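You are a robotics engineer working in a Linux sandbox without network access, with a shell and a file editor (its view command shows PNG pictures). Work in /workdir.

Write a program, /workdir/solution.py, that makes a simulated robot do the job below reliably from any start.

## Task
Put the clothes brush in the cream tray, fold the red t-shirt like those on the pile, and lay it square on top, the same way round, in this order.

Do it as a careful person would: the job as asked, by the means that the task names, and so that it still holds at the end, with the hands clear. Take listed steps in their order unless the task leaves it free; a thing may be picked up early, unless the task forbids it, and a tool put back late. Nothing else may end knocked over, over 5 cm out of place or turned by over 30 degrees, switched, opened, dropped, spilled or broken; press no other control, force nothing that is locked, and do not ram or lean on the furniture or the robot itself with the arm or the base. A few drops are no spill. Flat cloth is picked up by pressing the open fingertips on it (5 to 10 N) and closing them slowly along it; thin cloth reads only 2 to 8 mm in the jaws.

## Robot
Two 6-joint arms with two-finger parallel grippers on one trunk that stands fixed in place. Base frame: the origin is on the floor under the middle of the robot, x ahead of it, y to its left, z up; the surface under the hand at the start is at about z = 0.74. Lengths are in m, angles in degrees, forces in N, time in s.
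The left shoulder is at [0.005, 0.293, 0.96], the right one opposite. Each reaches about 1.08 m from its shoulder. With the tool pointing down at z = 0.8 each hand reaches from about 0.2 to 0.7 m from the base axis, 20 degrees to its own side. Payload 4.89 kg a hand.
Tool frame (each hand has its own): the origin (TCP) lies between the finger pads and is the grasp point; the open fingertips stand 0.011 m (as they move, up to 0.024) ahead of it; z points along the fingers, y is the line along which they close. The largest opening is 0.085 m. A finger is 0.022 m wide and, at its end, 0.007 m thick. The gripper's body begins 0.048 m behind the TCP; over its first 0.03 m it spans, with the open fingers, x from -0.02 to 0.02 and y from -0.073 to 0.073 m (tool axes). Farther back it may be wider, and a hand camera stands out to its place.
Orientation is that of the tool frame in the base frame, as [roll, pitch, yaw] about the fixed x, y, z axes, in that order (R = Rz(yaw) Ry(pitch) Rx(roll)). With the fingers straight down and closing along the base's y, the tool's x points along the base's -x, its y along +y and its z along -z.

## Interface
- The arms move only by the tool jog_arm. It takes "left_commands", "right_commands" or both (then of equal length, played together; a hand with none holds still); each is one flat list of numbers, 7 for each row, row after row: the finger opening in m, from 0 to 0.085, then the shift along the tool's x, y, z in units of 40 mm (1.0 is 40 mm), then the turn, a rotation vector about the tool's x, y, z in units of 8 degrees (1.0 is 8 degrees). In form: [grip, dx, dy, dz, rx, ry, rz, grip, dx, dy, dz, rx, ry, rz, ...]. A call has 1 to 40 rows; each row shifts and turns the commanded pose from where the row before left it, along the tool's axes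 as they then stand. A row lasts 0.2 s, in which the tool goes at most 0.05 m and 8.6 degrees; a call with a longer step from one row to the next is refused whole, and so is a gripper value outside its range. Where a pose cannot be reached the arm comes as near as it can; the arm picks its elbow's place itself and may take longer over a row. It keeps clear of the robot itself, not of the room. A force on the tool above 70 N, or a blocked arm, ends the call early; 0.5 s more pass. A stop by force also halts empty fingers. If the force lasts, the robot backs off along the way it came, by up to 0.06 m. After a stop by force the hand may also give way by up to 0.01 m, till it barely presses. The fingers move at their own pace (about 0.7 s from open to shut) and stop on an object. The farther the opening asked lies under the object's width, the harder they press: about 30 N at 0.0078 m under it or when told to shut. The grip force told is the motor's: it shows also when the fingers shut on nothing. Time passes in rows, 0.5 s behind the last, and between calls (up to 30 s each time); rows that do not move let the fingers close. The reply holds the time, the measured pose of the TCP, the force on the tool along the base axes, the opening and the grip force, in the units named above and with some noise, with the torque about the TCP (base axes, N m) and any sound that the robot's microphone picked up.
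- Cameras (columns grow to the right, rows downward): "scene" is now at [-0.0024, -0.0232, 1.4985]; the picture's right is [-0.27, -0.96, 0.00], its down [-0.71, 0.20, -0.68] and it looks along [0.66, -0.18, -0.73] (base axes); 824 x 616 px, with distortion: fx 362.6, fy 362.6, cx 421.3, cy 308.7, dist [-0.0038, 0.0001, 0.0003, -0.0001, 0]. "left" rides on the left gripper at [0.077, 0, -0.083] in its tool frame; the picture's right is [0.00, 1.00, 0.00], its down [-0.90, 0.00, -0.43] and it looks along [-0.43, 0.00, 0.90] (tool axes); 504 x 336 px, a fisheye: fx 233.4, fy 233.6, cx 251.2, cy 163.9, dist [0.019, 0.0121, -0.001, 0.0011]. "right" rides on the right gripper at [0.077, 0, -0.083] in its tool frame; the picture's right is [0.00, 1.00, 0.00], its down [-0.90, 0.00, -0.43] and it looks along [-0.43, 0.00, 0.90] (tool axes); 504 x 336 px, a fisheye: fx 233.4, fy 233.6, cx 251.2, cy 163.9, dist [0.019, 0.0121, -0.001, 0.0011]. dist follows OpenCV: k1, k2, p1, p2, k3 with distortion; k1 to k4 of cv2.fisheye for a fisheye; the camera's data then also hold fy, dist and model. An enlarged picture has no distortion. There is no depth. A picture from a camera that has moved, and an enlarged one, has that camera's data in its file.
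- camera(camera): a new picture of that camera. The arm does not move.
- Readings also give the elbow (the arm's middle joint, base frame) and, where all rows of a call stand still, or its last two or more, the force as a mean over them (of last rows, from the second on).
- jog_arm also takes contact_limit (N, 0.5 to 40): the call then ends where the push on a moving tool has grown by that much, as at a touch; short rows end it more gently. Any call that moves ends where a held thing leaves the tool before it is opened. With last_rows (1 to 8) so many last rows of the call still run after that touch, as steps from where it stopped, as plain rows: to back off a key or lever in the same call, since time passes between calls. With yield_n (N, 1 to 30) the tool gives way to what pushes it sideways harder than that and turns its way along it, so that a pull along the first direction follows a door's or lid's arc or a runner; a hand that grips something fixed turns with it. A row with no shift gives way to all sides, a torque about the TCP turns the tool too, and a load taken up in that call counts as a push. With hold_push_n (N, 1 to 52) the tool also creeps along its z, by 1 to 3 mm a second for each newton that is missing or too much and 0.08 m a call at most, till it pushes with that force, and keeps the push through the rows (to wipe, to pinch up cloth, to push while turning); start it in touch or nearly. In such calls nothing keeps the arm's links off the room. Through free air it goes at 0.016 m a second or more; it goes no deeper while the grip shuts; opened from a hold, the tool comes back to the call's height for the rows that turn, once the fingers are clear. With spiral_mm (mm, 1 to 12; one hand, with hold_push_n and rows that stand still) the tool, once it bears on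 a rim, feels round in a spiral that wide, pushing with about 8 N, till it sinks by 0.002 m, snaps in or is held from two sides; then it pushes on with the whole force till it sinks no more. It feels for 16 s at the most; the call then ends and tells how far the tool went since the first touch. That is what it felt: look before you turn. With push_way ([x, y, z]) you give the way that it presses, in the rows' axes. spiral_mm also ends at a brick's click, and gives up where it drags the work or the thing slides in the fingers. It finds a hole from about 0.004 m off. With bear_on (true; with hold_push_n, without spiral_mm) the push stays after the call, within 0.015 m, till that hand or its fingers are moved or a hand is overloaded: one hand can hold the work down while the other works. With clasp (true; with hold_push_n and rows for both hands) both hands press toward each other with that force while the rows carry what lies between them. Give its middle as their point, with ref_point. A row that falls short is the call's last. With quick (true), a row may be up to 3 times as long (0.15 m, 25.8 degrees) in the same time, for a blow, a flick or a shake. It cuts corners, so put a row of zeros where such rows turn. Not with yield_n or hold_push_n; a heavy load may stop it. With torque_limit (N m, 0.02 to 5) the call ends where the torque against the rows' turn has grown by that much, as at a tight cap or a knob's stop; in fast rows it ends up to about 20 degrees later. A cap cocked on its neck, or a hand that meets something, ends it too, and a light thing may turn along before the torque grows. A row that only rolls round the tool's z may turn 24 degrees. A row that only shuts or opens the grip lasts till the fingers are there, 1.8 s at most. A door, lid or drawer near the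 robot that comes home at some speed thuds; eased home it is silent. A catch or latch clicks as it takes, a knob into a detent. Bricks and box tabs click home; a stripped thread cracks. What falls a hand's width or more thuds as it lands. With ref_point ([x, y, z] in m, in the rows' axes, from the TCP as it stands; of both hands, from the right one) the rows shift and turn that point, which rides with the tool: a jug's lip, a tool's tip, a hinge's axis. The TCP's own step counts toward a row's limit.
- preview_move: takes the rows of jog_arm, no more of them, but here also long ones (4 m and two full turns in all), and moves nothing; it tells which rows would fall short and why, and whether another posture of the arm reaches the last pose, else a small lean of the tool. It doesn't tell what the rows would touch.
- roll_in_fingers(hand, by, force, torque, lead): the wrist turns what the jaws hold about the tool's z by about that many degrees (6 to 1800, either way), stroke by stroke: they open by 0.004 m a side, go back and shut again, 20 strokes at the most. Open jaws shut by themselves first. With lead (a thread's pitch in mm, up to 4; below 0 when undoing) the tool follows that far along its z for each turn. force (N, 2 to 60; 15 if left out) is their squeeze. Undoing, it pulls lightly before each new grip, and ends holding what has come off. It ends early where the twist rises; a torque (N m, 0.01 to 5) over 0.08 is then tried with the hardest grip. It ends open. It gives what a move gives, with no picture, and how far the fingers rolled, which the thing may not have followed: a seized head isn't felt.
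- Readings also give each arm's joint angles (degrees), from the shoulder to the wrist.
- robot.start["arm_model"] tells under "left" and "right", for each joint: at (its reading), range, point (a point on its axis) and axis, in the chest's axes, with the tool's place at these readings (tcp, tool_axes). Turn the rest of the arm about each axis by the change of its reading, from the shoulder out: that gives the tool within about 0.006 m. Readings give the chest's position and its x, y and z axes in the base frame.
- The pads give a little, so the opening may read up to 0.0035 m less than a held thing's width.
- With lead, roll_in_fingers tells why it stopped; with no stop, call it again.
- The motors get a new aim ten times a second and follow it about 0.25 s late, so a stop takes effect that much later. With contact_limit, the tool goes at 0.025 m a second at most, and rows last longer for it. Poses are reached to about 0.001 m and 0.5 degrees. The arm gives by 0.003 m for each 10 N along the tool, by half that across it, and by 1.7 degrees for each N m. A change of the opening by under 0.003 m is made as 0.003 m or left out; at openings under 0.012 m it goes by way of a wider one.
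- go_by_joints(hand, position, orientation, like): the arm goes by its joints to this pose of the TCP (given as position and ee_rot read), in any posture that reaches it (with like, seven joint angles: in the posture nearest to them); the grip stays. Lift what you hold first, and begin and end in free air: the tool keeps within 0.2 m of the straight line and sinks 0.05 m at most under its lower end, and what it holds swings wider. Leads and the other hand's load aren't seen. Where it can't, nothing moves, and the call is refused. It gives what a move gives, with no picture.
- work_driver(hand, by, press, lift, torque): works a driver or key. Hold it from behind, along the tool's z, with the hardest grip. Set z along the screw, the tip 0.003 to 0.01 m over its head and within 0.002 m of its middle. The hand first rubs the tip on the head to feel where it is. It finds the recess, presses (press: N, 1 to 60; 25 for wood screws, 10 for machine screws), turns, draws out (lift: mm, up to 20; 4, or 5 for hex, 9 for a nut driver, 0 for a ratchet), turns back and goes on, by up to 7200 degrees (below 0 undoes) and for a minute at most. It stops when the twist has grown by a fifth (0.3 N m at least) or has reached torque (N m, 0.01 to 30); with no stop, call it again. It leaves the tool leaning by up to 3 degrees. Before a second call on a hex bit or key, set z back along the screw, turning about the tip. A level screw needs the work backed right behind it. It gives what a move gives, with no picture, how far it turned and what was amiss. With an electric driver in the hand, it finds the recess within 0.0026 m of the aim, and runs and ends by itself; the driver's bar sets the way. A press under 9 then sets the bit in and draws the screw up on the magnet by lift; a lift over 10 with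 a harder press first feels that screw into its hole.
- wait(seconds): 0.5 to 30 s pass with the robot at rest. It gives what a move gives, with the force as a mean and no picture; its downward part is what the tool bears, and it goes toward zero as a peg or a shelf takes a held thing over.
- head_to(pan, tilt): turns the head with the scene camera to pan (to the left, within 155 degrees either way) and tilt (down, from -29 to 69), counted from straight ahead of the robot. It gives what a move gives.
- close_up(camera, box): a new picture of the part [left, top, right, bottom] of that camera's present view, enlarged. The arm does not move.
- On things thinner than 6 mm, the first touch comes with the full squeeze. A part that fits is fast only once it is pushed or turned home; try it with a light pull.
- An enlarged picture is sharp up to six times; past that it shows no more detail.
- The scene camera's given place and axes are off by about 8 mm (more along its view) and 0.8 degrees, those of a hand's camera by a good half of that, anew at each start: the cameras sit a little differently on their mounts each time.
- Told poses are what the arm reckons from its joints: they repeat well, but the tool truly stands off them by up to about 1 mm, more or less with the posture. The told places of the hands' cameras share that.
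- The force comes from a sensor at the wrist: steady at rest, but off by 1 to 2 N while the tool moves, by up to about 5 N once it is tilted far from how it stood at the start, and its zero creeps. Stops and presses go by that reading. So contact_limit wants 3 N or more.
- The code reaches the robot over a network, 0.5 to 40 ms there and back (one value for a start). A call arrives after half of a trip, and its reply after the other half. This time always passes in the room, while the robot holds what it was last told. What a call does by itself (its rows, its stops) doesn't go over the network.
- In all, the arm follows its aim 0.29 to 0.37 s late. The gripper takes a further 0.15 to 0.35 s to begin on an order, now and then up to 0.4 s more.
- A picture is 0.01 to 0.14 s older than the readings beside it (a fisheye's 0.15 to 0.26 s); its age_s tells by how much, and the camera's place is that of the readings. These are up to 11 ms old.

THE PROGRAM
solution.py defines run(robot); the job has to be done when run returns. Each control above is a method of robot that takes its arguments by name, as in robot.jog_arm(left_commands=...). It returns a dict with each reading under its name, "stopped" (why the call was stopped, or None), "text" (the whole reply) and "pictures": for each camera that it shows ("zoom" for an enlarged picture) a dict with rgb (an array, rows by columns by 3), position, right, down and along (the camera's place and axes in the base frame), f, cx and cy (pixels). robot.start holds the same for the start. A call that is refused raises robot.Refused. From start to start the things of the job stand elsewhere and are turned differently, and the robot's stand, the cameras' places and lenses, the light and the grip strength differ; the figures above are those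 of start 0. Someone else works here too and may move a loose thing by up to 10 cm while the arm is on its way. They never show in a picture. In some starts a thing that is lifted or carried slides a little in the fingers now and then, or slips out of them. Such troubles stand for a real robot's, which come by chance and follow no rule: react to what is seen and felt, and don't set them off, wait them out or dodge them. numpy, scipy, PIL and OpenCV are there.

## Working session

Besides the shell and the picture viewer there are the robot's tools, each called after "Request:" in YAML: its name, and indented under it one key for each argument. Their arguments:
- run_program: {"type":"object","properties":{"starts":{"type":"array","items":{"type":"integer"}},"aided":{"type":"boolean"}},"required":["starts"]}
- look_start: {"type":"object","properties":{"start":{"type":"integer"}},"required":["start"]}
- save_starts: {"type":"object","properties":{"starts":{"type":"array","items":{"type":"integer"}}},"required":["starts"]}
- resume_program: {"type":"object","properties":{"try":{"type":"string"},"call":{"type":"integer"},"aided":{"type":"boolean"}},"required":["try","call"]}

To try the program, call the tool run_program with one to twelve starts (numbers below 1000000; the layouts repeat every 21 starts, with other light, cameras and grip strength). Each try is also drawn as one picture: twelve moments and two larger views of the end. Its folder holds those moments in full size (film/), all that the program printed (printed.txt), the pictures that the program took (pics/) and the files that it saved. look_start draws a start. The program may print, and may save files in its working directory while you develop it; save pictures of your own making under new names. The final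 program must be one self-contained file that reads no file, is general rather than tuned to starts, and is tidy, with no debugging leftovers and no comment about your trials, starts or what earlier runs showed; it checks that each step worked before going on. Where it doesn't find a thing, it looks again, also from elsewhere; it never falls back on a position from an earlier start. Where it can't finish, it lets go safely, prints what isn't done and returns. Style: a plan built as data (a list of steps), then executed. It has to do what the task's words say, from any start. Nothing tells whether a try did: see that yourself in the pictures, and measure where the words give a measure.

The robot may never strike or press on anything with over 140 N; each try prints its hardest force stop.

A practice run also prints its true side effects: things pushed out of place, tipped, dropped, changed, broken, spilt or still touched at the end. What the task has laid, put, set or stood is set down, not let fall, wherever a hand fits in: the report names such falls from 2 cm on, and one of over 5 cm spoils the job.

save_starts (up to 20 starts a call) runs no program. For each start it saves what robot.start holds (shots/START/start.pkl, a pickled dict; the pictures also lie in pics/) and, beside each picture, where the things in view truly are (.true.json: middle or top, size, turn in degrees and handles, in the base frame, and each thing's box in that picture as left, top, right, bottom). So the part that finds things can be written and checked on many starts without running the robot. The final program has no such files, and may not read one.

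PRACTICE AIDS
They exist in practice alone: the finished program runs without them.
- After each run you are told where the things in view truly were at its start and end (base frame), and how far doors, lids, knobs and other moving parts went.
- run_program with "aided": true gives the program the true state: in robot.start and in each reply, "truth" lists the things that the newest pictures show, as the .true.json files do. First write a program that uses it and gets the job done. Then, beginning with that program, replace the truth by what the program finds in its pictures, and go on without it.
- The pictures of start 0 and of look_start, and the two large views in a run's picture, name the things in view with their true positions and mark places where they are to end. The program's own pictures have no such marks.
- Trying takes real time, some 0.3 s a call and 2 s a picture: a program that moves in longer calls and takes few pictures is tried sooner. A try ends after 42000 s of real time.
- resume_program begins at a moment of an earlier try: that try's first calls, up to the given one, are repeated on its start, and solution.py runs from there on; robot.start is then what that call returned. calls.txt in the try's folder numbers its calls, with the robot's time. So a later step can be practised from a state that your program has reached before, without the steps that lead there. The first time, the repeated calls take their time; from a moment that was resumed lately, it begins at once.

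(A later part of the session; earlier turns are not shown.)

```bash
cd /workdir && cat src/s0_base.py src/s1_cloth.py
```

```text
"""Put the clothes brush in the tray, fold the red t-shirt and lay it square on the pile.

Lengths are in metres and angles in degrees; places are in the robot's base frame.
"""
from collections import Counter
from functools import cached_property
from typing import Callable, NamedTuple

import cv2
import numpy as np
from scipy import ndimage
from scipy.optimize import least_squares
from scipy.spatial.transform import Rotation
from scipy.stats import siegelslopes

HANDS = ("left", "right")
OTHER = {"left": "right", "right": "left"}
SIDE = {"left": 1.0, "right": -1.0}
ARM_BASE = {h: np.array([0.06, 0.42 * SIDE[h], 0.96]) for h in HANDS}
TABLE_Z = 0.74
UP = np.array([0.0, 0.0, 1.0])

# Sizes: length, width, height.
TABLE = (0.8, 1.5)
TRAY = (0.19, 0.10, 0.022)
BRUSH = (0.13, 0.042, 0.03)
PILE = (0.372, 0.286, 0.039)

# The flat t-shirt as (from the hem, to the side): hem corner, armpit, cuff ends, shoulder, collar tip, back of the neck.
HALF_SHIRT = np.array([(0, 0.243), (0.43, 0.243), (0.415, 0.285), (0.543, 0.366), (0.648, 0.205), (0.693, 0.075), (0.675, 0)])
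SHIRT = np.vstack([HALF_SHIRT, HALF_SHIRT[-2::-1] * [1, -1]])
SLEEVE_SPOTS = np.array([(0.595, 0.25), (0.595, -0.25)])


class Setback(Exception):
    """A step did not work out; the message says what was seen or felt."""


# ---------------------------------------------------------------- plane geometry

def unit(angle):
    a = np.radians(angle)
    return np.stack([np.cos(a), np.sin(a)], -1)


def angle_of(v):
    v = np.asarray(v)
    return np.degrees(np.arctan2(v[..., 1], v[..., 0]))


def wrap(angle, period=360.0):
    return (angle + period / 2) % period - period / 2


def norm(v):
    return np.linalg.norm(v, axis=-1)


def above(xy, height):
    """The points at this height over the table."""
    xy = np.asarray(xy, float)[..., :2]
    return np.concatenate([xy, (TABLE_Z + height + 0 * xy[..., 0])[..., None]], -1)


def subdivided(corners, step):
    """Points along the sides of a polygon."""
    sides = zip(corners, np.roll(corners, -1, 0))
    return np.vstack([np.linspace(a, b, 1 + int(norm(b - a) / step), endpoint=False) for a, b in sides])


class Frame(NamedTuple):
    """A place and a heading on the table; its own coordinates are (ahead, left)."""
    origin: np.ndarray
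    yaw: float

    @property
    def ahead(self):
        return unit(self.yaw)

    @property
    def left(self):
        return unit(self.yaw + 90)

    def world(self, local):
        return self.origin + np.asarray(local, float) @ np.stack([self.ahead, self.left])

    def local(self, points):
        return (np.asarray(points, float)[..., :2] - self.origin) @ np.stack([self.ahead, self.left], 1)

    def at(self, ahead, left, height=0.0):
        return above(self.world([ahead, left]), height)

    def moved(self, ahead, left, turn=0.0):
        return Frame(self.world([ahead, left]), self.yaw + turn)

    def box(self, size, margin=0.0):
        return self.world((np.asarray(size[:2]) / 2 + margin) * [[1, 1], [1, -1], [-1, -1], [-1, 1]])

    def beyond(self, points, size):
        """How far the points lie outside a box of this size; below zero inside it."""
        excess = abs(self.local(points)) - np.asarray(size[:2]) / 2
        return norm(np.maximum(excess, 0)) + np.minimum(excess.max(-1), 0)


# ---------------------------------------------------------------- the arms

class Pose(NamedTuple):
    """A hand's aim. What is None stays as it is.

    yaw is the heading of the slit between the fingers, tilt the level vector
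    (in degrees) by which the fingertips lean out of the vertical.
    """
    pos: np.ndarray = None
    yaw: float = None
    tilt: np.ndarray = None
    grip: float = None

    def after(self, before):
        return Pose(*(b if a is None else np.asarray(a, float) for a, b in zip(self, before)))

    def towards(self, goal, share):
        return Pose(*(a + share * (b - a) for a, b in zip(self[:3], goal[:3])), goal.grip)

    def shifted(self, by):
        return self._replace(pos=self.pos + by)

    def raised_to(self, height):
        return self.shifted(max(TABLE_Z + height - self.pos[2], 0.002) * UP)

    @property
    def rotation(self):
        return tool_rotation(self.yaw, self.tilt)

    @property
    def along(self):
        return self.rotation.apply(UP)


UPRIGHT = np.zeros(2)
LINKS = [(0.062, 7), (0.066, 3), (0.048, 9), (0.048, 4), (0.048, 3), (0.045, 5), (0.027, 4), (0.018, 3), (0.022, 2)]
BALL_RADII = np.concatenate([np.full(count, radius) for radius, count in LINKS])
FINGER_BALLS = slice(-9, -2)
TILTS = np.array([(a, b) for a in range(-80, 81, 8) for b in range(-80, 81, 8) if np.hypot(a, b) <= 80], float)


def tool_rotation(yaw, tilt):
    tilt = np.radians(tilt)
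    lean = np.stack([tilt[..., 1], -tilt[..., 0], 0 * tilt[..., 0]], -1)
    turn = np.radians(yaw)[..., None] * UP
    return Rotation.from_rotvec(lean) * Rotation.from_rotvec(turn) * Rotation.from_rotvec([0, np.pi, 0])


def finger_reach(opening):
    """How far the fingertips stand ahead of the TCP."""
    return float(np.interp(opening, [0, 0.015, 0.03, 0.045, 0.06, 0.085], [0.0236, 0.0239, 0.0234, 0.0213, 0.0185, 0.0106]))


def bearing(hand, point):
    return angle_of(np.asarray(point)[..., :2] - ARM_BASE[hand][:2])


def arm_posture(hand, pos, yaw, tilt):
    """For each yaw and tilt: a cost of the strain on the joints, and the middles of balls that cover the arm."""
    x, y, z = np.moveaxis(tool_rotation(yaw, tilt).as_matrix(), 2, 0)
    base = ARM_BASE[hand] + 0 * z
    wrist3 = pos - 0.242 * z
    radius = np.maximum(norm((wrist3 - base)[:, :2]), 0.14)
    heading = bearing(hand, wrist3) + SIDE[hand] * np.degrees(np.arcsin(0.134 / radius))
    out = np.pad(unit(heading), ((0, 0), (0, 1)))
    aside = SIDE[hand] * np.cross(UP, out)
    link = SIDE[hand] * np.cross(z, aside)
    bend = norm(link)
    link /= np.maximum(bend, 1e-6)[:, None]
    wrist2 = wrist3 - 0.1 * link
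    wrist1 = wrist2 + 0.134 * aside
    span = norm(wrist1 - base)
    lift = np.arctan2((wrist1 - base)[:, 2], ((wrist1 - base) * out).sum(1))
    lift += np.arccos(np.clip((span ** 2 + 0.425 ** 2 - 0.392 ** 2) / (2 * 0.425 * span), -1, 1))
    elbow = base + 0.425 * (np.cos(lift)[:, None] * out + np.sin(lift)[:, None] * UP)
    roll = np.degrees(np.arccos(np.clip(-(x * link).sum(1), -1, 1)))
    excess = [(span - 0.76, 600), (span - 0.805, 5e4), (0.33 - span, 600), (0.22 - span, 5e4), (0.25 - radius, 5e3),
              (0.5 - bend, 2e3), (roll - 160, 50), (abs(yaw - heading) - 160, 50)]
    strain = sum(weight * np.maximum(e, 0) for e, weight in excess)
    ends = [(base - 0.138 * aside, elbow - 0.138 * aside), (elbow - 0.15 * aside, elbow + 0.01 * aside), (elbow, wrist1),
            (wrist1 + 0.01 * aside, wrist2), (wrist2 - 0.025 * link, wrist3), (wrist3 - 0.025 * z, pos - 0.09 * z),
            (pos - 0.06 * z - 0.04 * y, pos - 0.06 * z + 0.04 * y), (pos - 0.03 * z, pos + 0.008 * z),
            (pos - 0.095 * z + 0.04 * x, pos - 0.092 * z + 0.082 * x)]
    balls = np.concatenate([np.linspace(a, b, count, axis=1) for (a, b), (_, count) in zip(ends, LINKS)], 1)
    return strain, balls


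def balls_at(hand, pose):
    return arm_posture(hand, pose.pos, np.array([pose.yaw]), np.array([pose.tilt]))[1][0]


def arm_gaps(postures, other):
    """The clearance between each of many postures of one arm and one posture of the other."""
    squared = (postures ** 2).sum(2)[..., None] + (other ** 2).sum(1) - 2 * postures @ other.T
    return (np.sqrt(np.maximum(squared, 0)) - BALL_RADII[:, None] - BALL_RADII).min((1, 2))


class Options(NamedTuple):
    """Poses that a hand could take, and what each of them costs."""
    pos: np.ndarray
    yaw: np.ndarray
    tilt: np.ndarray
    cost: np.ndarray


def options_near(pose):
    turns = np.repeat([0.0, -15, 15, -35, 35, -60, 60], len(TILTS))
    leans = np.tile(TILTS, (7, 1))
    cost = 1.5 * abs(turns) + 0.5 * norm(leans) + 0.4 * abs(leans @ unit(pose.yaw))
    return Options(pose.pos + np.zeros((len(turns), 3)), pose.yaw + turns, pose.tilt + leans, cost)


def resting_options(hand, now):
    """Upright poses high over the table and beside the robot."""
    turn, radius, height = (a.ravel() for a in np.meshgrid(np.arange(-30.0, 101, 10), np.arange(0.36, 0.85, 0.08), [0.28, 0.4]))
    pos = above(ARM_BASE[hand][:2] + radius[:, None] * unit(SIDE[hand] * turn), height)
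    return Options(pos, SIDE[hand] * turn, np.zeros((len(pos), 2)), 20 * norm(pos - now.pos))


class Arms:
    """Moves both hands along straight legs; the tools lean as far as reach and clearance ask."""

    def __init__(self, robot):
        self.robot = robot
        self.reply = robot.start
        self.walls, self.things = [], {}
        self.holding = set()
        self.aim = {}
        for hand in HANDS:
            shut = self.reply[hand + "_grasp_force"] > 5
            self.aim[hand] = self.measured(hand, 0.0 if shut else float(np.clip(self.opening(hand), 0, 0.085)))

    def opening(self, hand):
        return self.reply[hand + "_opening"]

    def force(self, hand):
        return np.array(self.reply[hand + "_wrist_force"], float)

    def measured(self, hand, grip=None):
        pos = np.array(self.reply[hand + "_position"], float)
        rotation = Rotation.from_euler("xyz", self.reply[hand + "_ee_rot"], degrees=True)
        z = rotation.apply(UP)
        tilt = np.degrees(np.arctan2(norm(z[:2]), -z[2])) * unit(angle_of(z))
        twist = (tool_rotation(0.0, tilt).inv() * rotation).as_rotvec(degrees=True)[2]
        return Pose(pos, bearing(hand, pos) + wrap(-twist - bearing(hand, pos)), tilt, grip)

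    def room_cost(self, balls):
        """Grows as an arm comes near the table top, a thing on it or a wall."""
        floor = balls[..., 2] - BALL_RADII - TABLE_Z
        for size, frame in self.things.items():
            floor -= max(size[2], 0.035) * (frame.beyond(balls, size) < BALL_RADII + 0.01)
        floor[:, FINGER_BALLS] = 1.0
        cost = 4e3 * np.maximum(0.012 - floor.min(1), 0)
        for point, inward in self.walls:
            gap = ((balls[..., :2] - point) @ inward - BALL_RADII).min(1)
            cost += 3e3 * np.maximum(0.03 - gap, 0) + 2e5 * np.maximum(-gap, 0)
        return cost

    def choose(self, options, poses):
        """The cheapest of each hand's options. A hand without options stands at its pose, or gives way if it is empty."""
        balls = {h: balls_at(h, poses[h]) for h in HANDS if h not in options}
        short, best = {}, {}
        for hand, o in options.items():
            strain, postures = arm_posture(hand, o.pos, o.yaw, o.tilt)
            cost = o.cost + strain + self.room_cost(postures)
            order = np.argsort(cost)[:500]
            short[hand] = (order, cost[order], postures[order])
            best[hand], balls[hand] = order[0], postures[order[0]]
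        if len(self.holding | set(options)) == 2 and arm_gaps(balls["left"][None], balls["right"])[0] < 0.035:
            for weight in (300, 1000, 5000):
                for hand, (order, cost, postures) in short.items():
                    k = np.argmin(cost + weight * np.maximum(0.035 - arm_gaps(postures, balls[OTHER[hand]]), 0))
                    best[hand], balls[hand] = order[k], postures[k]
        return {h: Pose(o.pos[best[h]], o.yaw[best[h]], o.tilt[best[h]], poses[h].grip) for h, o in options.items()}

    def is_easy(self, poses, hands, most):
        balls = {}
        for hand, pose in poses.items():
            strain, balls[hand] = arm_posture(hand, pose.pos, np.array([pose.yaw]), np.array([pose.tilt]))
            if hand in hands and (strain + self.room_cost(balls[hand]))[0] > most:
                return False
        return len(self.holding | set(hands)) < 2 or arm_gaps(balls["left"], balls["right"][0])[0] > 0.025

    def eased(self, poses, hands, most):
        if self.is_easy(poses, hands, most):
            return poses
        return {**poses, **self.choose({h: options_near(poses[h]) for h in hands}, poses)}

    def trace(self, legs, step):
        """The poses of both hands, row by row.

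        A leg maps hands to poses. It may also give its own "step" (the way in
        one row), and "exact" if the tools are not to lean otherwise than told.
        """
        now, rows = dict(self.aim), []
        for leg in legs:
            hands = [h for h in HANDS if h in leg]
            goal = {h: leg.get(h, Pose()).after(now[h]) for h in HANDS}
            stations = [goal]
            if not leg.get("exact"):
                goal = self.eased(goal, hands, 5)
                count = int(max(max(norm(goal[h].pos - now[h].pos) / 0.07, abs(goal[h].yaw - now[h].yaw) / 25) for h in hands)) + 1
                between = ({h: now[h].towards(goal[h], k / count) for h in HANDS} for k in range(1, count))
                between = [(poses, self.eased(poses, hands, 60)) for poses in between]
                stations = [eased for poses, eased in between if eased is not poses] + [goal]
            for station in stations:
                count = max(max(norm(station[h].pos - now[h].pos) / leg.get("step", step),
                                (abs(station[h].yaw - now[h].yaw) ** 1.5 + norm(station[h].tilt - now[h].tilt) ** 1.5) ** (2 / 3) / 8.2)
                            for h in hands)
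                count = max(1, int(np.ceil(count - 1e-6)))
                rows += [{h: now[h].towards(station[h], k / count) for h in HANDS} for k in range(1, count + 1)]
                now = station
        return rows

    def give_way(self, hand, rows):
        """Take this empty hand aside if the other arm needs its room for these rows."""
        way = np.vstack([balls_at(OTHER[hand], row[OTHER[hand]]) for row in [self.aim] + rows[::-2]])

        def gaps(postures):
            return np.min([arm_gaps(postures, balls) for balls in way.reshape(-1, len(BALL_RADII), 3)], 0)

        if gaps(balls_at(hand, self.aim[hand])[None])[0] < 0.03:
            rest = resting_options(hand, self.aim[hand])
            crowding = 3e3 * np.maximum(0.12 - gaps(arm_posture(hand, *rest[:3])[1]), 0)
            legs = [{hand: self.aim[hand].raised_to(0.2)}, self.choose({hand: rest._replace(cost=rest.cost + crowding)}, self.aim)]
            self.play([hand], self.trace(legs, 0.049))

    def commands(self, rows):
        """The rows as steps of jog_arm; one that turns a tool too far is halved."""
        now, pending, steps = self.aim, list(rows), []
        while pending:
            row = pending[0]
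            turns = {h: (now[h].rotation.inv() * row[h].rotation).as_rotvec(degrees=True) for h in HANDS}
            if max(norm(t) for t in turns.values()) > 8.5:
                pending.insert(0, {h: now[h].towards(row[h], 0.5) for h in HANDS})
                continue
            shifts = {h: now[h].rotation.inv().apply(row[h].pos - now[h].pos) for h in HANDS}
            steps.append((row, {h: [float(v) for v in (row[h].grip, *shifts[h] / 0.04, *turns[h] / 8)] for h in HANDS}))
            now = pending.pop(0)
        return steps

    def move(self, *legs, step=0.049, pressing=False, **limits):
        """Go along the legs and tell whether the hands got there. A pressing hand is meant to lag behind its aim."""
        hands = [h for h in HANDS if any(h in leg for leg in legs)]
        rows = self.trace(legs, step)
        for idle in set(HANDS) - set(hands) - self.holding:
            self.give_way(idle, rows)
            rows = [{**row, idle: self.aim[idle]} for row in rows]
        return self.play(hands, rows, pressing, **limits)

    def play(self, hands, rows, pressing=False, **limits):
        steps = self.commands(rows)
        for first in range(0, len(steps), 40):
            part = steps[first:first + 40]
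            self.reply = self.robot.jog_arm(**{h + "_commands": [v for _, c in part for v in c[h]] for h in hands}, **limits)
            self.aim = dict(part[-1][0])
            reached = {h: self.measured(h, self.aim[h].grip) for h in hands}
            cut_short = bool(self.reply["stopped"]) or "out of reach" in self.reply["text"] or any(
                norm(p.pos - self.aim[h].pos) > 0.02 or (p.rotation.inv() * self.aim[h].rotation).magnitude() > 0.07
                for h, p in reached.items())
            if cut_short or not pressing:
                self.aim.update(reached)
            if cut_short:
                return False
        return True

    def go(self, *legs, **options):
        """A move that has to get through."""
        if not self.move(*legs, **options):
            raise Setback(f"a move was cut short ({self.reply['stopped'] or 'out of reach'})")


# ---------------------------------------------------------------- handling cloth

def touching(pose, xy, height, opening):
    """The pose with its fingertips, open so wide, round this place and the lower one at this height over the table."""
    slopes = abs(pose.rotation.as_matrix()[..., 2, :2])
    foot = above(xy, height) + (slopes @ [0.009, opening / 2])[..., None] * UP
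    return pose._replace(pos=foot - finger_reach(opening) * pose.along, grip=opening)


def pinch_options(hand, xy, pleat, firmness):
    """Poses with both fingertips level; firmness is how much the pleat's heading matters."""
    yaw, lean = (a.ravel() for a in np.meshgrid(pleat + np.arange(-360.0, 361, 10), np.arange(-40.0, 41, 10)))
    poses = touching(Pose(None, yaw, lean[:, None] * unit(yaw)), xy, 0.004, 0.0)
    cost = firmness * abs(wrap(yaw - pleat, 180)) + 0.7 * abs(lean) + 0.1 * abs(yaw - bearing(hand, xy))
    return Options(poses.pos, yaw, poses.tilt, cost)


def press_and_shut(arms, spots, thickness, firmness, opening=0.05):
    """Press the open fingertips on the cloth and shut them slowly."""
    poses = arms.choose({h: pinch_options(h, *spots[h], firmness) for h in spots}, arms.aim)
    height = {h: thickness - 0.002 for h in spots}

    def at(rise, gap, sway=0.0, **more):
        return dict({h: touching(poses[h], spots[h][0] + sway * unit(poses[h].yaw), height[h] + rise, gap) for h in spots}, **more)

    arms.go(at(0.09, opening), at(0.02, opening, exact=True))
    idle = {h: arms.force(h)[2] for h in spots}
    arms.move(at(0.006, opening, exact=True), at(0, opening, exact=True), pressing=True)
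    for _ in range(8):
        missing = {h: 7.5 - arms.force(h)[2] + idle[h] for h in spots}
        if max(map(abs, missing.values())) < 2.3:
            break
        for hand in spots:
            height[hand] -= np.clip(0.00033 * missing[hand], -0.004, 0.003)
        arms.move(at(0, opening, exact=True), pressing=True)
    gaps = opening * np.array([0.75, 0.5, 0.25, 0, 0, 0, 0])
    for _ in range(3):
        # A row that sways a little keeps its usual length instead of waiting for the fingers.
        if arms.move(*(at(0.0001 * k, gap, 0.0012 * (1 - k % 2), exact=True) for k, gap in enumerate(gaps)), pressing=True):
            break
        gaps = gaps[-4:]
    print("pinch", {h: (round(poses[h].yaw), round(norm(poses[h].tilt)), "z %.4f" % height[h], round(7.5 - missing[h], 1), arms.opening(h), arms.reply[h + "_grasp_force"]) for h in spots}, arms.reply["time"])  # DEV


def has_cloth(arms, hand):
    return arms.opening(hand) > 0.0012


def pinch(arms, spots, thickness=0.002, firmness=1.0):
    """Pinch the cloth up a little; again where a hand comes up empty. spots maps hands to (place, pleat heading)."""
    for _ in range(3):
        press_and_shut(arms, spots, thickness, firmness)
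        arms.move(dict({h: arms.aim[h].shifted(0.025 * UP) for h in spots}, exact=True))
        print("   lifted", {h: (arms.opening(h), arms.reply[h + "_grasp_force"]) for h in spots})  # DEV
        arms.holding |= {h for h in spots if has_cloth(arms, h)}
        spots = {h: spot for h, spot in spots.items() if h not in arms.holding}
        if not spots:
            return
    raise Setback("the fingers do not get hold of the cloth")


def let_go(arms, hands=HANDS, opening=0.03):
    """Open a little and draw the fingers out backwards."""
    back = {h: arms.aim[h].shifted(-0.045 * arms.aim[h].along)._replace(grip=opening) for h in hands}
    arms.move(dict({h: Pose(grip=opening) for h in hands}, exact=True), dict(back, exact=True, step=0.025),
              {h: back[h].shifted(0.05 * UP) for h in hands})
    arms.holding -= set(hands)


def carry(arms, *legs, **options):
    """A move with cloth in the hands that has to get through and keep the cloth."""
    arrived = arms.move(*legs, **options)
    for hand in arms.holding:
        if not has_cloth(arms, hand):
            raise Setback(f"the {hand} hand has lost the shirt")
    if not arrived:
        raise Setback(f"a move with the shirt was cut short ({arms.reply['stopped'] or 'out of reach'})")


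class Hold:
    """Cloth between both hands. Its frame lies midway between them, with the left hand on its left."""

    def __init__(self, arms):
        left, right = (arms.aim[h].pos[:2] for h in HANDS)
        self.arms, self.width = arms, norm(left - right)
        self.frame = Frame((left + right) / 2, wrap(angle_of(left - right) - 90))
        self.yaw = {h: arms.aim[h].yaw - self.frame.yaw for h in HANDS}
        self.tilt = {h: self.frame.local(self.frame.origin + arms.aim[h].tilt) for h in HANDS}

    def straighten_hands(self):
        self.yaw, self.tilt = {h: 0.0 for h in HANDS}, {h: UPRIGHT for h in HANDS}

    def at(self, frame, ahead, height, lean=0.0, left=0.0):
        """The leg that brings the hands level across the frame, the fingertips leaning ahead."""
        tilts = {h: frame.world(self.tilt[h] + [lean, 0]) - frame.origin for h in HANDS}
        return {h: Pose(frame.at(ahead, left + SIDE[h] * self.width / 2, height), frame.yaw + self.yaw[h], tilts[h]) for h in HANDS}

    def tension(self):  # DEV
        across = self.arms.aim["left"].pos - self.arms.aim["right"].pos  # DEV
        return (self.arms.force("right") - self.arms.force("left")) @ across / norm(across) / 2  # DEV
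  # DEV
    def lay(self, frame, way, step, opening):
        """Go along a way of (ahead, height, lean), slacken the cloth and let it go."""
        legs = [self.at(frame, *stop) for stop in way]
        self.width *= 0.965
        carry(self.arms, *legs, self.at(frame, *way[-1]), step=step)
        let_go(self.arms, opening=opening)

    def tauten(self, most, force):
        """Draw the hands apart till the cloth between them is taut."""
        arms, across = self.arms, np.append(Hold(self.arms).frame.left, 0)
        arms.move(dict({h: arms.aim[h].shifted(SIDE[h] * (most - self.width) / 2 * across) for h in HANDS}, exact=True), step=0.02, contact_limit=force)
        self.width = Hold(arms).width
        print("taut %.3f" % Hold(arms).width, "T %.1f" % self.tension(), arms.reply["time"])  # DEV
```

```bash
cd /workdir && cat src/s2_camera.py src/s3_find.py src/s4_shirt.py
```

```text
# ---------------------------------------------------------------- pictures

class Picture:
    """A picture with its camera, whose told place is put right by a small turn and shift (mount)."""

    def __init__(self, data, mount=np.zeros(6), arm_balls=()):
        self.data = data
        self.arm_balls = arm_balls
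        told = np.stack([data["right"], data["down"], data["along"]], 1)
        self.axes = told @ Rotation.from_rotvec(mount[:3]).as_matrix()
        self.position = np.asarray(data["position"]) + told @ mount[3:]
        self.shape = data["rgb"].shape[:2]

    def pixels(self, points):
        d = self.data
        x, y, z = np.moveaxis((np.asarray(points, float) - self.position) @ self.axes, -1, 0)
        a, b = x / np.maximum(z, 1e-3), y / np.maximum(z, 1e-3)
        if d.get("model") == "fisheye":
            off_axis = np.hypot(x, y) + 1e-12
            angle = np.arctan2(off_axis, z)
            scale = angle * np.polyval([*d["dist"][::-1], 1], angle ** 2) / off_axis
            a, b = x * scale, y * scale
        elif d.get("dist") is not None:
            k1, k2, p1, p2, k3 = d["dist"]
            a, b = np.clip(a, -20, 20), np.clip(b, -20, 20)
            r2 = np.minimum(a * a + b * b, 3)
            radial = np.polyval([k3, k2, k1, 1], r2)
            a, b = a * radial + 2 * p1 * a * b + p2 * (r2 + 2 * a * a), b * radial + p1 * (r2 + 2 * b * b) + 2 * p2 * a * b
        return np.clip(np.stack([d["cx"] + d["f"] * a, d["cy"] + d.get("fy", d["f"]) * b], -1), -3e4, 3e4)

    def span(self, length, xy):
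        """About how many pixels this length takes up at a place on the table."""
        return round(length * self.data["f"] / norm(above(xy, 0.0) - self.position))

    def sample(self, image, points):
        """The values of an image of this picture's size at a grid of points."""
        pixels = self.pixels(points).astype(np.float32)
        return cv2.remap(image.astype(np.float32), pixels[..., 0], pixels[..., 1], cv2.INTER_LINEAR)

    def cover(self, solids):
        """The pixels taken up by convex solids, each given by points."""
        mask = np.zeros(self.shape, np.uint8)
        for points in solids:
            points = points[(points - self.position) @ self.axes[:, 2] > 0.02]
            if len(points):
                cv2.fillConvexPoly(mask, cv2.convexHull(self.pixels(points).astype(np.int32)), 1)
        return mask > 0

    @cached_property
    def channels(self):
        """The logarithms of red, green and blue."""
        return np.moveaxis(np.log(cv2.GaussianBlur(self.data["rgb"].astype(np.float32), (0, 0), 0.8) + 4), 2, 0)

    @cached_property
    def hidden(self):
        """The pixels that the arms may take up."""
        rims = []
        for balls in self.arm_balls:
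            for middle, radius in zip(balls, BALL_RADII + 0.012):
                across = np.linalg.svd((middle - self.position)[None])[2][1:]
                rims.append(middle + radius * unit(np.arange(0, 360, 30)) @ across)
        return self.cover(rims)

    @cached_property
    def red(self):
        r, g, b = self.channels
        return (r - g - 1.2 * np.maximum(g - b, 0) > 0.4) & (r > np.log(22))


def block(frame, size, margin=0.0):
    """The corners of a box that stands on the table."""
    corners = frame.box(size, margin)
    return np.vstack([above(corners, 0.0), above(corners, size[2])])


def share_hidden(eye, points, postures, balls=slice(None)):
    """For each posture of an arm, the share of the points that it hides from the eye."""
    lengths = norm(points - eye)
    middles = postures[:, balls] - eye
    along = middles @ ((points - eye) / lengths[:, None]).T
    nearest = np.clip(along, 0, lengths)
    squared = (middles ** 2).sum(2)[..., None] - 2 * nearest * along + nearest ** 2
    return (squared < (BALL_RADII[balls, None] + 0.02) ** 2).any(1).mean(1)


class Eyes:
    """The scene camera on the head, and the cameras on the hands."""

    def __init__(self, robot, arms):
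        self.robot, self.arms = robot, arms
        self.mount = np.zeros(6)
        self.wide = self.look()

    def develop(self, data):
        return Picture(data, self.mount, [balls_at(h, self.arms.aim[h]) for h in HANDS])

    def look(self):
        self.wide = self.develop(self.robot.camera(camera="scene")["pictures"]["scene"])
        return self.wide

    def from_hand(self, hand):
        return Picture(self.robot.camera(camera=hand)["pictures"][hand])

    def turn_to(self, point):
        way = point - self.wide.position * UP
        self.robot.head_to(pan=float(angle_of(way)), tilt=float(min(np.degrees(np.arctan2(-way[2], norm(way[:2]))), 65)))
        return self.look()

    def close_up(self, points):
        """An enlarged picture that holds all the points; the head turns if it has to."""
        size = np.array(self.wide.shape[::-1])
        pixels = self.wide.pixels(points)
        if (pixels < 0).any() or (pixels > size).any():
            pixels = self.turn_to(np.mean(points, 0)).pixels(points)
        box = np.clip([pixels.min(0), pixels.max(0)], 0, size)
        return self.develop(self.robot.close_up(camera="scene", box=[int(v) for v in box.ravel()])["pictures"]["zoom"])

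    def clear_view(self, corners, hands=HANDS):
        """Take these hands out of the way, then give a close-up of the space between the corners."""
        corners = np.asarray(corners)
        points = np.unique((2 * corners[:, None] + corners).reshape(-1, 3) / 3, axis=0)
        arms, options = self.arms, {}
        for hand in hands:
            now = arms.aim[hand]
            if now.pos[2] > TABLE_Z + 0.2 and share_hidden(self.wide.position, points, balls_at(hand, now)[None])[0] == 0:
                continue
            rest = resting_options(hand, now)
            options[hand] = rest._replace(cost=rest.cost + 600 * share_hidden(self.wide.position, points, arm_posture(hand, *rest[:3])[1]))
        if options:
            arms.move({h: arms.aim[h].raised_to(0.2) for h in options}, arms.choose(options, arms.aim))
        return self.close_up(corners)


class Patch:
    """A square grid of places on the table."""

    def __init__(self, middle, half, cell):
        self.corner, self.cell = np.asarray(middle[:2]) - half, cell
        ticks = np.arange(0, 2 * half, cell)
        self.xy = self.corner + np.stack(np.meshgrid(ticks, ticks, indexing="ij"), -1)

    def read(self, values, xy):
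        index = np.moveaxis((np.asarray(xy) - self.corner) / self.cell, -1, 0)
        return ndimage.map_coordinates(values, index, order=1, mode="nearest")


def largest_blob(mask):
    labels, count = ndimage.label(mask)
    return labels == 1 + np.argmax(np.bincount(labels.ravel())[1:]) if count else mask > 0


class Silhouette:
    """The largest red shape round a place, seen from above as if it lay at this height."""

    def __init__(self, picture, middle, blind=False, height=0.005, half=0.6, table=None):
        self.patch = Patch(middle, half, 0.0025)
        mask = picture.sample(picture.red & ~np.asarray(blind), above(self.patch.xy, height)) > 0.5
        if table is not None:
            mask &= table.moved(-0.1, 0).beyond(self.patch.xy, (TABLE[0] + 0.2, TABLE[1])) < 0
        self.mask = ndimage.binary_fill_holes(largest_blob(ndimage.binary_opening(mask, np.ones((2, 2)))))
        self.points = self.patch.xy[self.mask]
        self.area = len(self.points) * self.patch.cell ** 2

    @cached_property
    def depths(self):
        inside, outside = (cv2.distanceTransform(m.astype(np.uint8), cv2.DIST_L2, 5) for m in (self.mask, ~self.mask))
        return ndimage.gaussian_filter((inside - outside).astype(float), 1.0) * self.patch.cell

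    def depth(self, xy):
        """How far the places lie inside the outline; below zero outside it."""
        return self.patch.read(self.depths, xy)

    def extent(self, start, way, most=0.7):
        """How far the shape reaches from each start along the way."""
        lengths = np.arange(0, most, 0.001)
        return ((self.depth(np.asarray(start)[..., None, :] + lengths[:, None] * way) > 0) * lengths).max(-1)


# ---------------------------------------------------------------- finding the rigid things

def find_table(picture):
    """The table's middle and heading, from where its colour begins and ends. The view has to be on the table."""
    sight = picture.axes[:, 2]
    middle = (picture.position + sight * (TABLE_Z - picture.position[2]) / sight[2])[:2]
    patch = Patch(middle, 1.15, 0.005)
    grid = above(patch.xy, 0.0)
    seen = picture.sample(~picture.hidden & ~ndimage.binary_dilation(picture.red, iterations=3), grid) > 0.99
    colours = np.stack([cv2.GaussianBlur(picture.sample(c, grid), (0, 0), 0.8) for c in picture.channels], -1)
    change = colours - np.median(colours[seen & (norm(patch.xy - middle) < 0.3)], axis=0)
    shade = change.mean(2)
    likeness = np.exp(-(norm(change - shade[..., None]) / 0.07) ** 2 - (shade / 0.5) ** 2)
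    slope = np.stack(np.gradient(likeness), -1)
    at_edge = ndimage.binary_erosion(seen, iterations=4) & (norm(slope) > 0.02)
    places, slope = patch.xy[at_edge], slope[at_edge]
    ticks = np.arange(-1.6, 1.6, 0.005)

    def rise(way, among=slice(None)):
        votes = np.histogram((places[among] - middle) @ way, ticks, weights=slope[among] @ way)[0]
        return ndimage.gaussian_filter1d(votes, 1.2)

    yaws = np.arange(-70, 70, 0.25)
    votes = np.array([rise(unit(yaw)) for yaw in yaws]) * (abs(ticks[1:] + 0.4) < 0.32)
    best, front = np.unravel_index(np.argmax(votes), votes.shape)
    table = Frame(middle, yaws[best]).moved(ticks[front] + 0.0025 + TABLE[0] / 2, 0)
    ends = ndimage.gaussian_filter1d(rise(table.left, abs(table.local(places)[:, 0]) < TABLE[0] / 2), 2.0)
    span = round(TABLE[1] / 0.005)
    return table.moved(0, ticks[np.argmax(ends[:-span] - ends[span:])] + TABLE[1] / 2)


def best_box(picture, image, height, size, patch, yaws, table):
    """The box in which the image stands out most from a band round it: the contrast, and the box's frame."""
    plan = picture.sample(image, above(patch.xy, height)) * (table.beyond(patch.xy, TABLE) < 0.0)
    plan = cv2.GaussianBlur(plan, (0, 0), 0.03 * size[0] / patch.cell)
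    centre = (len(plan) - 1) / 2
    inner, outer = (tuple(int((s + band) / patch.cell) // 2 * 2 + 1 for s in size[1::-1]) for band in (0, 0.04))
    share = np.prod(inner) / np.prod(outer)
    best = (-np.inf, None)
    for yaw in yaws:
        turned = cv2.warpAffine(plan, cv2.getRotationMatrix2D((centre, centre), -float(yaw), 1), plan.shape)
        contrast = (cv2.blur(turned, inner) - cv2.blur(turned, outer)) / (1 - share)
        peak = np.unravel_index(np.argmax(contrast), contrast.shape)
        if contrast[peak] > best[0]:
            best = (contrast[peak], Frame(patch.corner + centre * patch.cell, yaw).moved(*(np.array(peak) - centre) * patch.cell))
    return best


def find_box(picture, image, height, size, table, near, least, turn=90):
    """The frame of a box-shaped thing, sought near a place or on the whole table; None if none stands out enough."""
    patch = Patch(table.origin, 0.9, 0.006) if near is None else Patch(near, 0.16 + 0.7 * size[0], 0.004)
    rough = best_box(picture, image, height, size, patch, table.yaw + np.arange(-turn, turn, 6), table)[1]
    patch = Patch(rough.origin, 0.04 + 0.7 * size[0], 0.0015)
    contrast, frame = best_box(picture, image, height, size, patch, rough.yaw + np.arange(-6, 6.1, 0.5), table)
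    print("   box", size, "contrast %.2f" % contrast, frame)  # DEV
    return frame if contrast > least else None


def on_table(picture, table):
    """The pixels that show the table top or what lies on it."""
    return picture.cover([above(subdivided(table.box(TABLE, -0.03), 0.05), 0.0)]) & ~picture.hidden


def creaminess(picture, table):
    """From 0 to 1 for each pixel, as it is lighter and warmer than the table."""
    r, g, b = picture.channels
    cream, shown = r - b + (r + g + b) / 6, on_table(picture, table) & ~picture.red
    if not shown.any():
        return np.zeros(picture.shape)
    return np.clip((cream - np.median(cream[shown]) - 0.02) / 0.15, 0, 1) * (r > np.median(r[shown]) - 0.25) * (r - g < 0.6) * shown


def find_tray(picture, table, near=None, others=()):
    """The tray's frame. others are solids that may cover a part of it."""
    image = np.where(picture.cover(others), 0.45, creaminess(picture, table))
    return find_box(picture, image, 0.012, (TRAY[0] + 0.012, TRAY[1] + 0.01), table, near, 0.35)


def tray_has_moved(picture, table, tray, hand_pose):
    """Whether some of the tray shows outside its known place; the hand and the brush in it may hide the rest."""
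    brush = block(Frame(hand_pose.pos[:2], hand_pose.yaw), (*BRUSH[:2], 0.06), 0.02) + (hand_pose.pos[2] - TABLE_Z - 0.04) * UP
    patch = Patch(tray.origin, 0.2, 0.002)
    cream = picture.sample(creaminess(picture, table) * ~picture.cover([brush]), above(patch.xy, 0.012)) > 0.5
    astray = ndimage.binary_opening(cream & (tray.beyond(patch.xy, TRAY) > 0.012), np.ones((5, 5)))
    print("   astray", astray.sum() * patch.cell ** 2)  # DEV
    return astray.sum() * patch.cell ** 2 > 0.001


def find_pile(picture, table, near=None, top=PILE[2]):
    image = np.where(picture.hidden, 0.4, ndimage.binary_fill_holes(picture.red))
    body = find_box(picture, image, 0.6 * top, np.add(PILE[:2], 0.8 * top - 0.026), table, near, 0.5, 36)
    # The sloping shoulders leave the far corners empty, which draws the best box back.
    return body and body.moved(0.01, 0)


def find_brush(picture, table, top, near=None):
    """The brush by its wooden back at the height top; if it has rolled over, by the wood and the dark bristles beside it."""
    shown, size = on_table(picture, table), np.add(BRUSH[:2], 0.004)
    r, g, b = picture.channels
    wood = np.clip((g - b - 0.5 * (r - g) - 0.17) / 0.25, 0, 1) * (r > np.log(50)) * shown
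    upright = find_box(picture, wood, top - 0.005, size, table, near, 0.55)
    if upright is not None:
        return upright
    by_wood = ndimage.distance_transform_edt(~ndimage.binary_opening(wood > 0.7)) < picture.span(0.03, table.origin if near is None else near)
    bristles = by_wood & shown & ~picture.red & (picture.channels.max(0) < np.log(60))
    return find_box(picture, np.maximum(wood, bristles), top - 0.008, size, table, near, 0.38)


def find_fingertip(picture, pose):
    """The end of the nearer of two shut fingers: where it is, and where the picture shows it (None if it doesn't)."""
    x, y, z = pose.rotation.as_matrix().T
    end = pose.pos + finger_reach(0) * z + 0.007 * y * np.sign(y @ (picture.position - pose.pos))
    across, along = np.meshgrid(np.arange(-0.065, 0.065, 0.0005), np.arange(-0.065, 0.065, 0.0005))
    grid = end + across[..., None] * x + along[..., None] * z
    pattern = np.ones((57, 81), np.float32)
    pattern[:33, 18:63] = 0
    match = cv2.matchTemplate(picture.sample(np.logaddexp(picture.channels.max(0), 3.0), grid), pattern, cv2.TM_CCOEFF_NORMED)
    row, column = np.unravel_index(np.argmax(match), match.shape)
    print("   tip %.2f" % match.max(), end, across[0, column + 40].round(4), along[row + 32, 0].round(4))  # DEV
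    face_on = abs(y @ (end - picture.position)) > 0.7 * norm(end - picture.position)
    return end, picture.pixels(grid[row + 32, column + 40]) if face_on and match.max() > 0.78 else None


# ---------------------------------------------------------------- measuring the shirt

def hang_length(picture, top, pile):
    """How far the cloth hangs down below this point; None if the picture doesn't show it."""
    side = np.append(unit(angle_of(top - picture.position) + 90), 0)
    across, down = np.meshgrid(np.arange(-0.2, 0.2, 0.004), np.arange(0, top[2] - TABLE_Z + 0.04, 0.004))
    cloth = largest_blob(picture.sample(picture.red & ~picture.cover([pile]), top + across[..., None] * side - down[..., None] * UP) > 0.5)
    return down[cloth].max() if cloth.sum() > 200 else None


def inside_edge(shirt, xy, inset):
    """The nearest place so far inside the outline, and the heading into the cloth there."""
    places = shirt.patch.xy[abs(shirt.depths - inset) < 0.002]
    if not len(places):
        raise Setback("the shirt is not where it was laid")
    spot = places[np.argmin(norm(places - xy))]
    ring = unit(np.arange(0, 360, 20))
    return spot, angle_of(shirt.depth(spot + 0.025 * ring) @ ring)


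def find_tip(shirt, root, allowed=None):
    """Where to pinch the end of the cloth that lies farthest from the root, and the heading into the cloth."""
    points = shirt.points if allowed is None else shirt.points[allowed]
    if len(points) < 50:
        raise Setback("the shirt's end is not seen on the table")
    tip = points[np.argmax(norm(points - root))]
    heading = angle_of(shirt.points[norm(shirt.points - tip) < 0.05].mean(0) - tip)
    return tip + 0.028 * unit(heading), heading


def find_sleeves(shirt, line, width):
    """Where to pinch the sleeves of a shirt that hung between two hands and was laid down behind their line.

    It lies doubled along that line, so its outline tells which two points were held.
    """
    across = np.linspace(-0.45, 0.45, 28) * width
    seen = shirt.extent(line.world([(0, s) for s in across]), -line.ahead)
    outline = subdivided(SHIRT, 0.012)
    inward = [0.38, 0] - outline[::2]
    holds = outline[::2] + 0.025 * inward / norm(inward)[:, None]
    best = None
    for left, right in holds[np.argwhere(abs(norm(holds[:, None] - holds) + 0.03 - min(width, 0.78)) < 0.07)]:
        fold, scale = Frame((left + right) / 2, angle_of(left - right) - 90), [1, width / norm(left - right)]
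        depth, along = (fold.local(outline) * scale).T
        flaps = np.where(abs(along - across[:, None]) < 0.009, depth, 0)
        error = seen - abs(flaps).max(1)
        misfit = abs(error - np.median(error)).mean() + 0.15 * abs(np.median(error)) + 0.1 * abs(norm(left - right) - width)
        if best is None or misfit < best[0]:
            best = misfit, fold.local(SLEEVE_SPOTS) * scale, flaps, np.median(error), left, right
    if best is None or best[0] > 0.05:
        raise Setback("the shirt does not lie open enough to tell its sleeves")
    print("   fit %.3f shift %.3f" % (best[0], best[3]), best[4], best[5], best[1].tolist(), "seen", seen[::3])  # DEV
    spots, flaps, shift = best[1:4]
    found = {}
    for hand, (depth, along) in zip(HANDS, spots[np.argsort(-spots[:, 1])]):
        other_flap = np.interp(along, across, (-np.sign(depth) * flaps).max(1))
        if abs(along) < width / 2 - 0.13 and abs(depth) < other_flap + 0.02:
            raise Setback("a sleeve lies under other cloth")
        found[hand] = inside_edge(shirt, line.world([-abs(depth) - shift, along]), 0.022)
    return found


def square_up(shirt, frame, stations):
    """The frame at the middle of the cloth's near edge, and the cloth's reach to either side at these distances from it."""
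    across = np.linspace(-0.18, 0.18, 19)
    for _ in range(4):
        sides = np.array([shirt.extent(frame.world([(s, 0) for s in stations]), SIDE[h] * frame.left, 0.45) for h in HANDS])
        frame = frame.moved(0, np.median(sides[0] - sides[1]) / 2)
        edge = 0.2 - shirt.extent(frame.world([(0.2, s) for s in across]), -frame.ahead, 0.4)
        slope, offset = siegelslopes(edge, across)
        frame = frame.moved(offset, 0, -np.degrees(np.arctan(slope)))
    print("   squared", frame, "edge", (edge - offset - slope * across)[::2], "sides", sides.tolist())  # DEV
    if abs(edge - offset - slope * across).mean() > 0.012:
        raise Setback("the shirt's near edge is not straight")
    return frame, sides


def find_print(picture, shirt, height=0.005):
    """The places at which the pale lettering shows on the cloth."""
    green = picture.sample(picture.channels[1], above(shirt.patch.xy, height))
    inside = shirt.depths > 0.03
    return shirt.patch.xy[inside & (green > np.median(green[shirt.mask]) + 0.9)] if inside.any() else np.zeros((0, 2))
```

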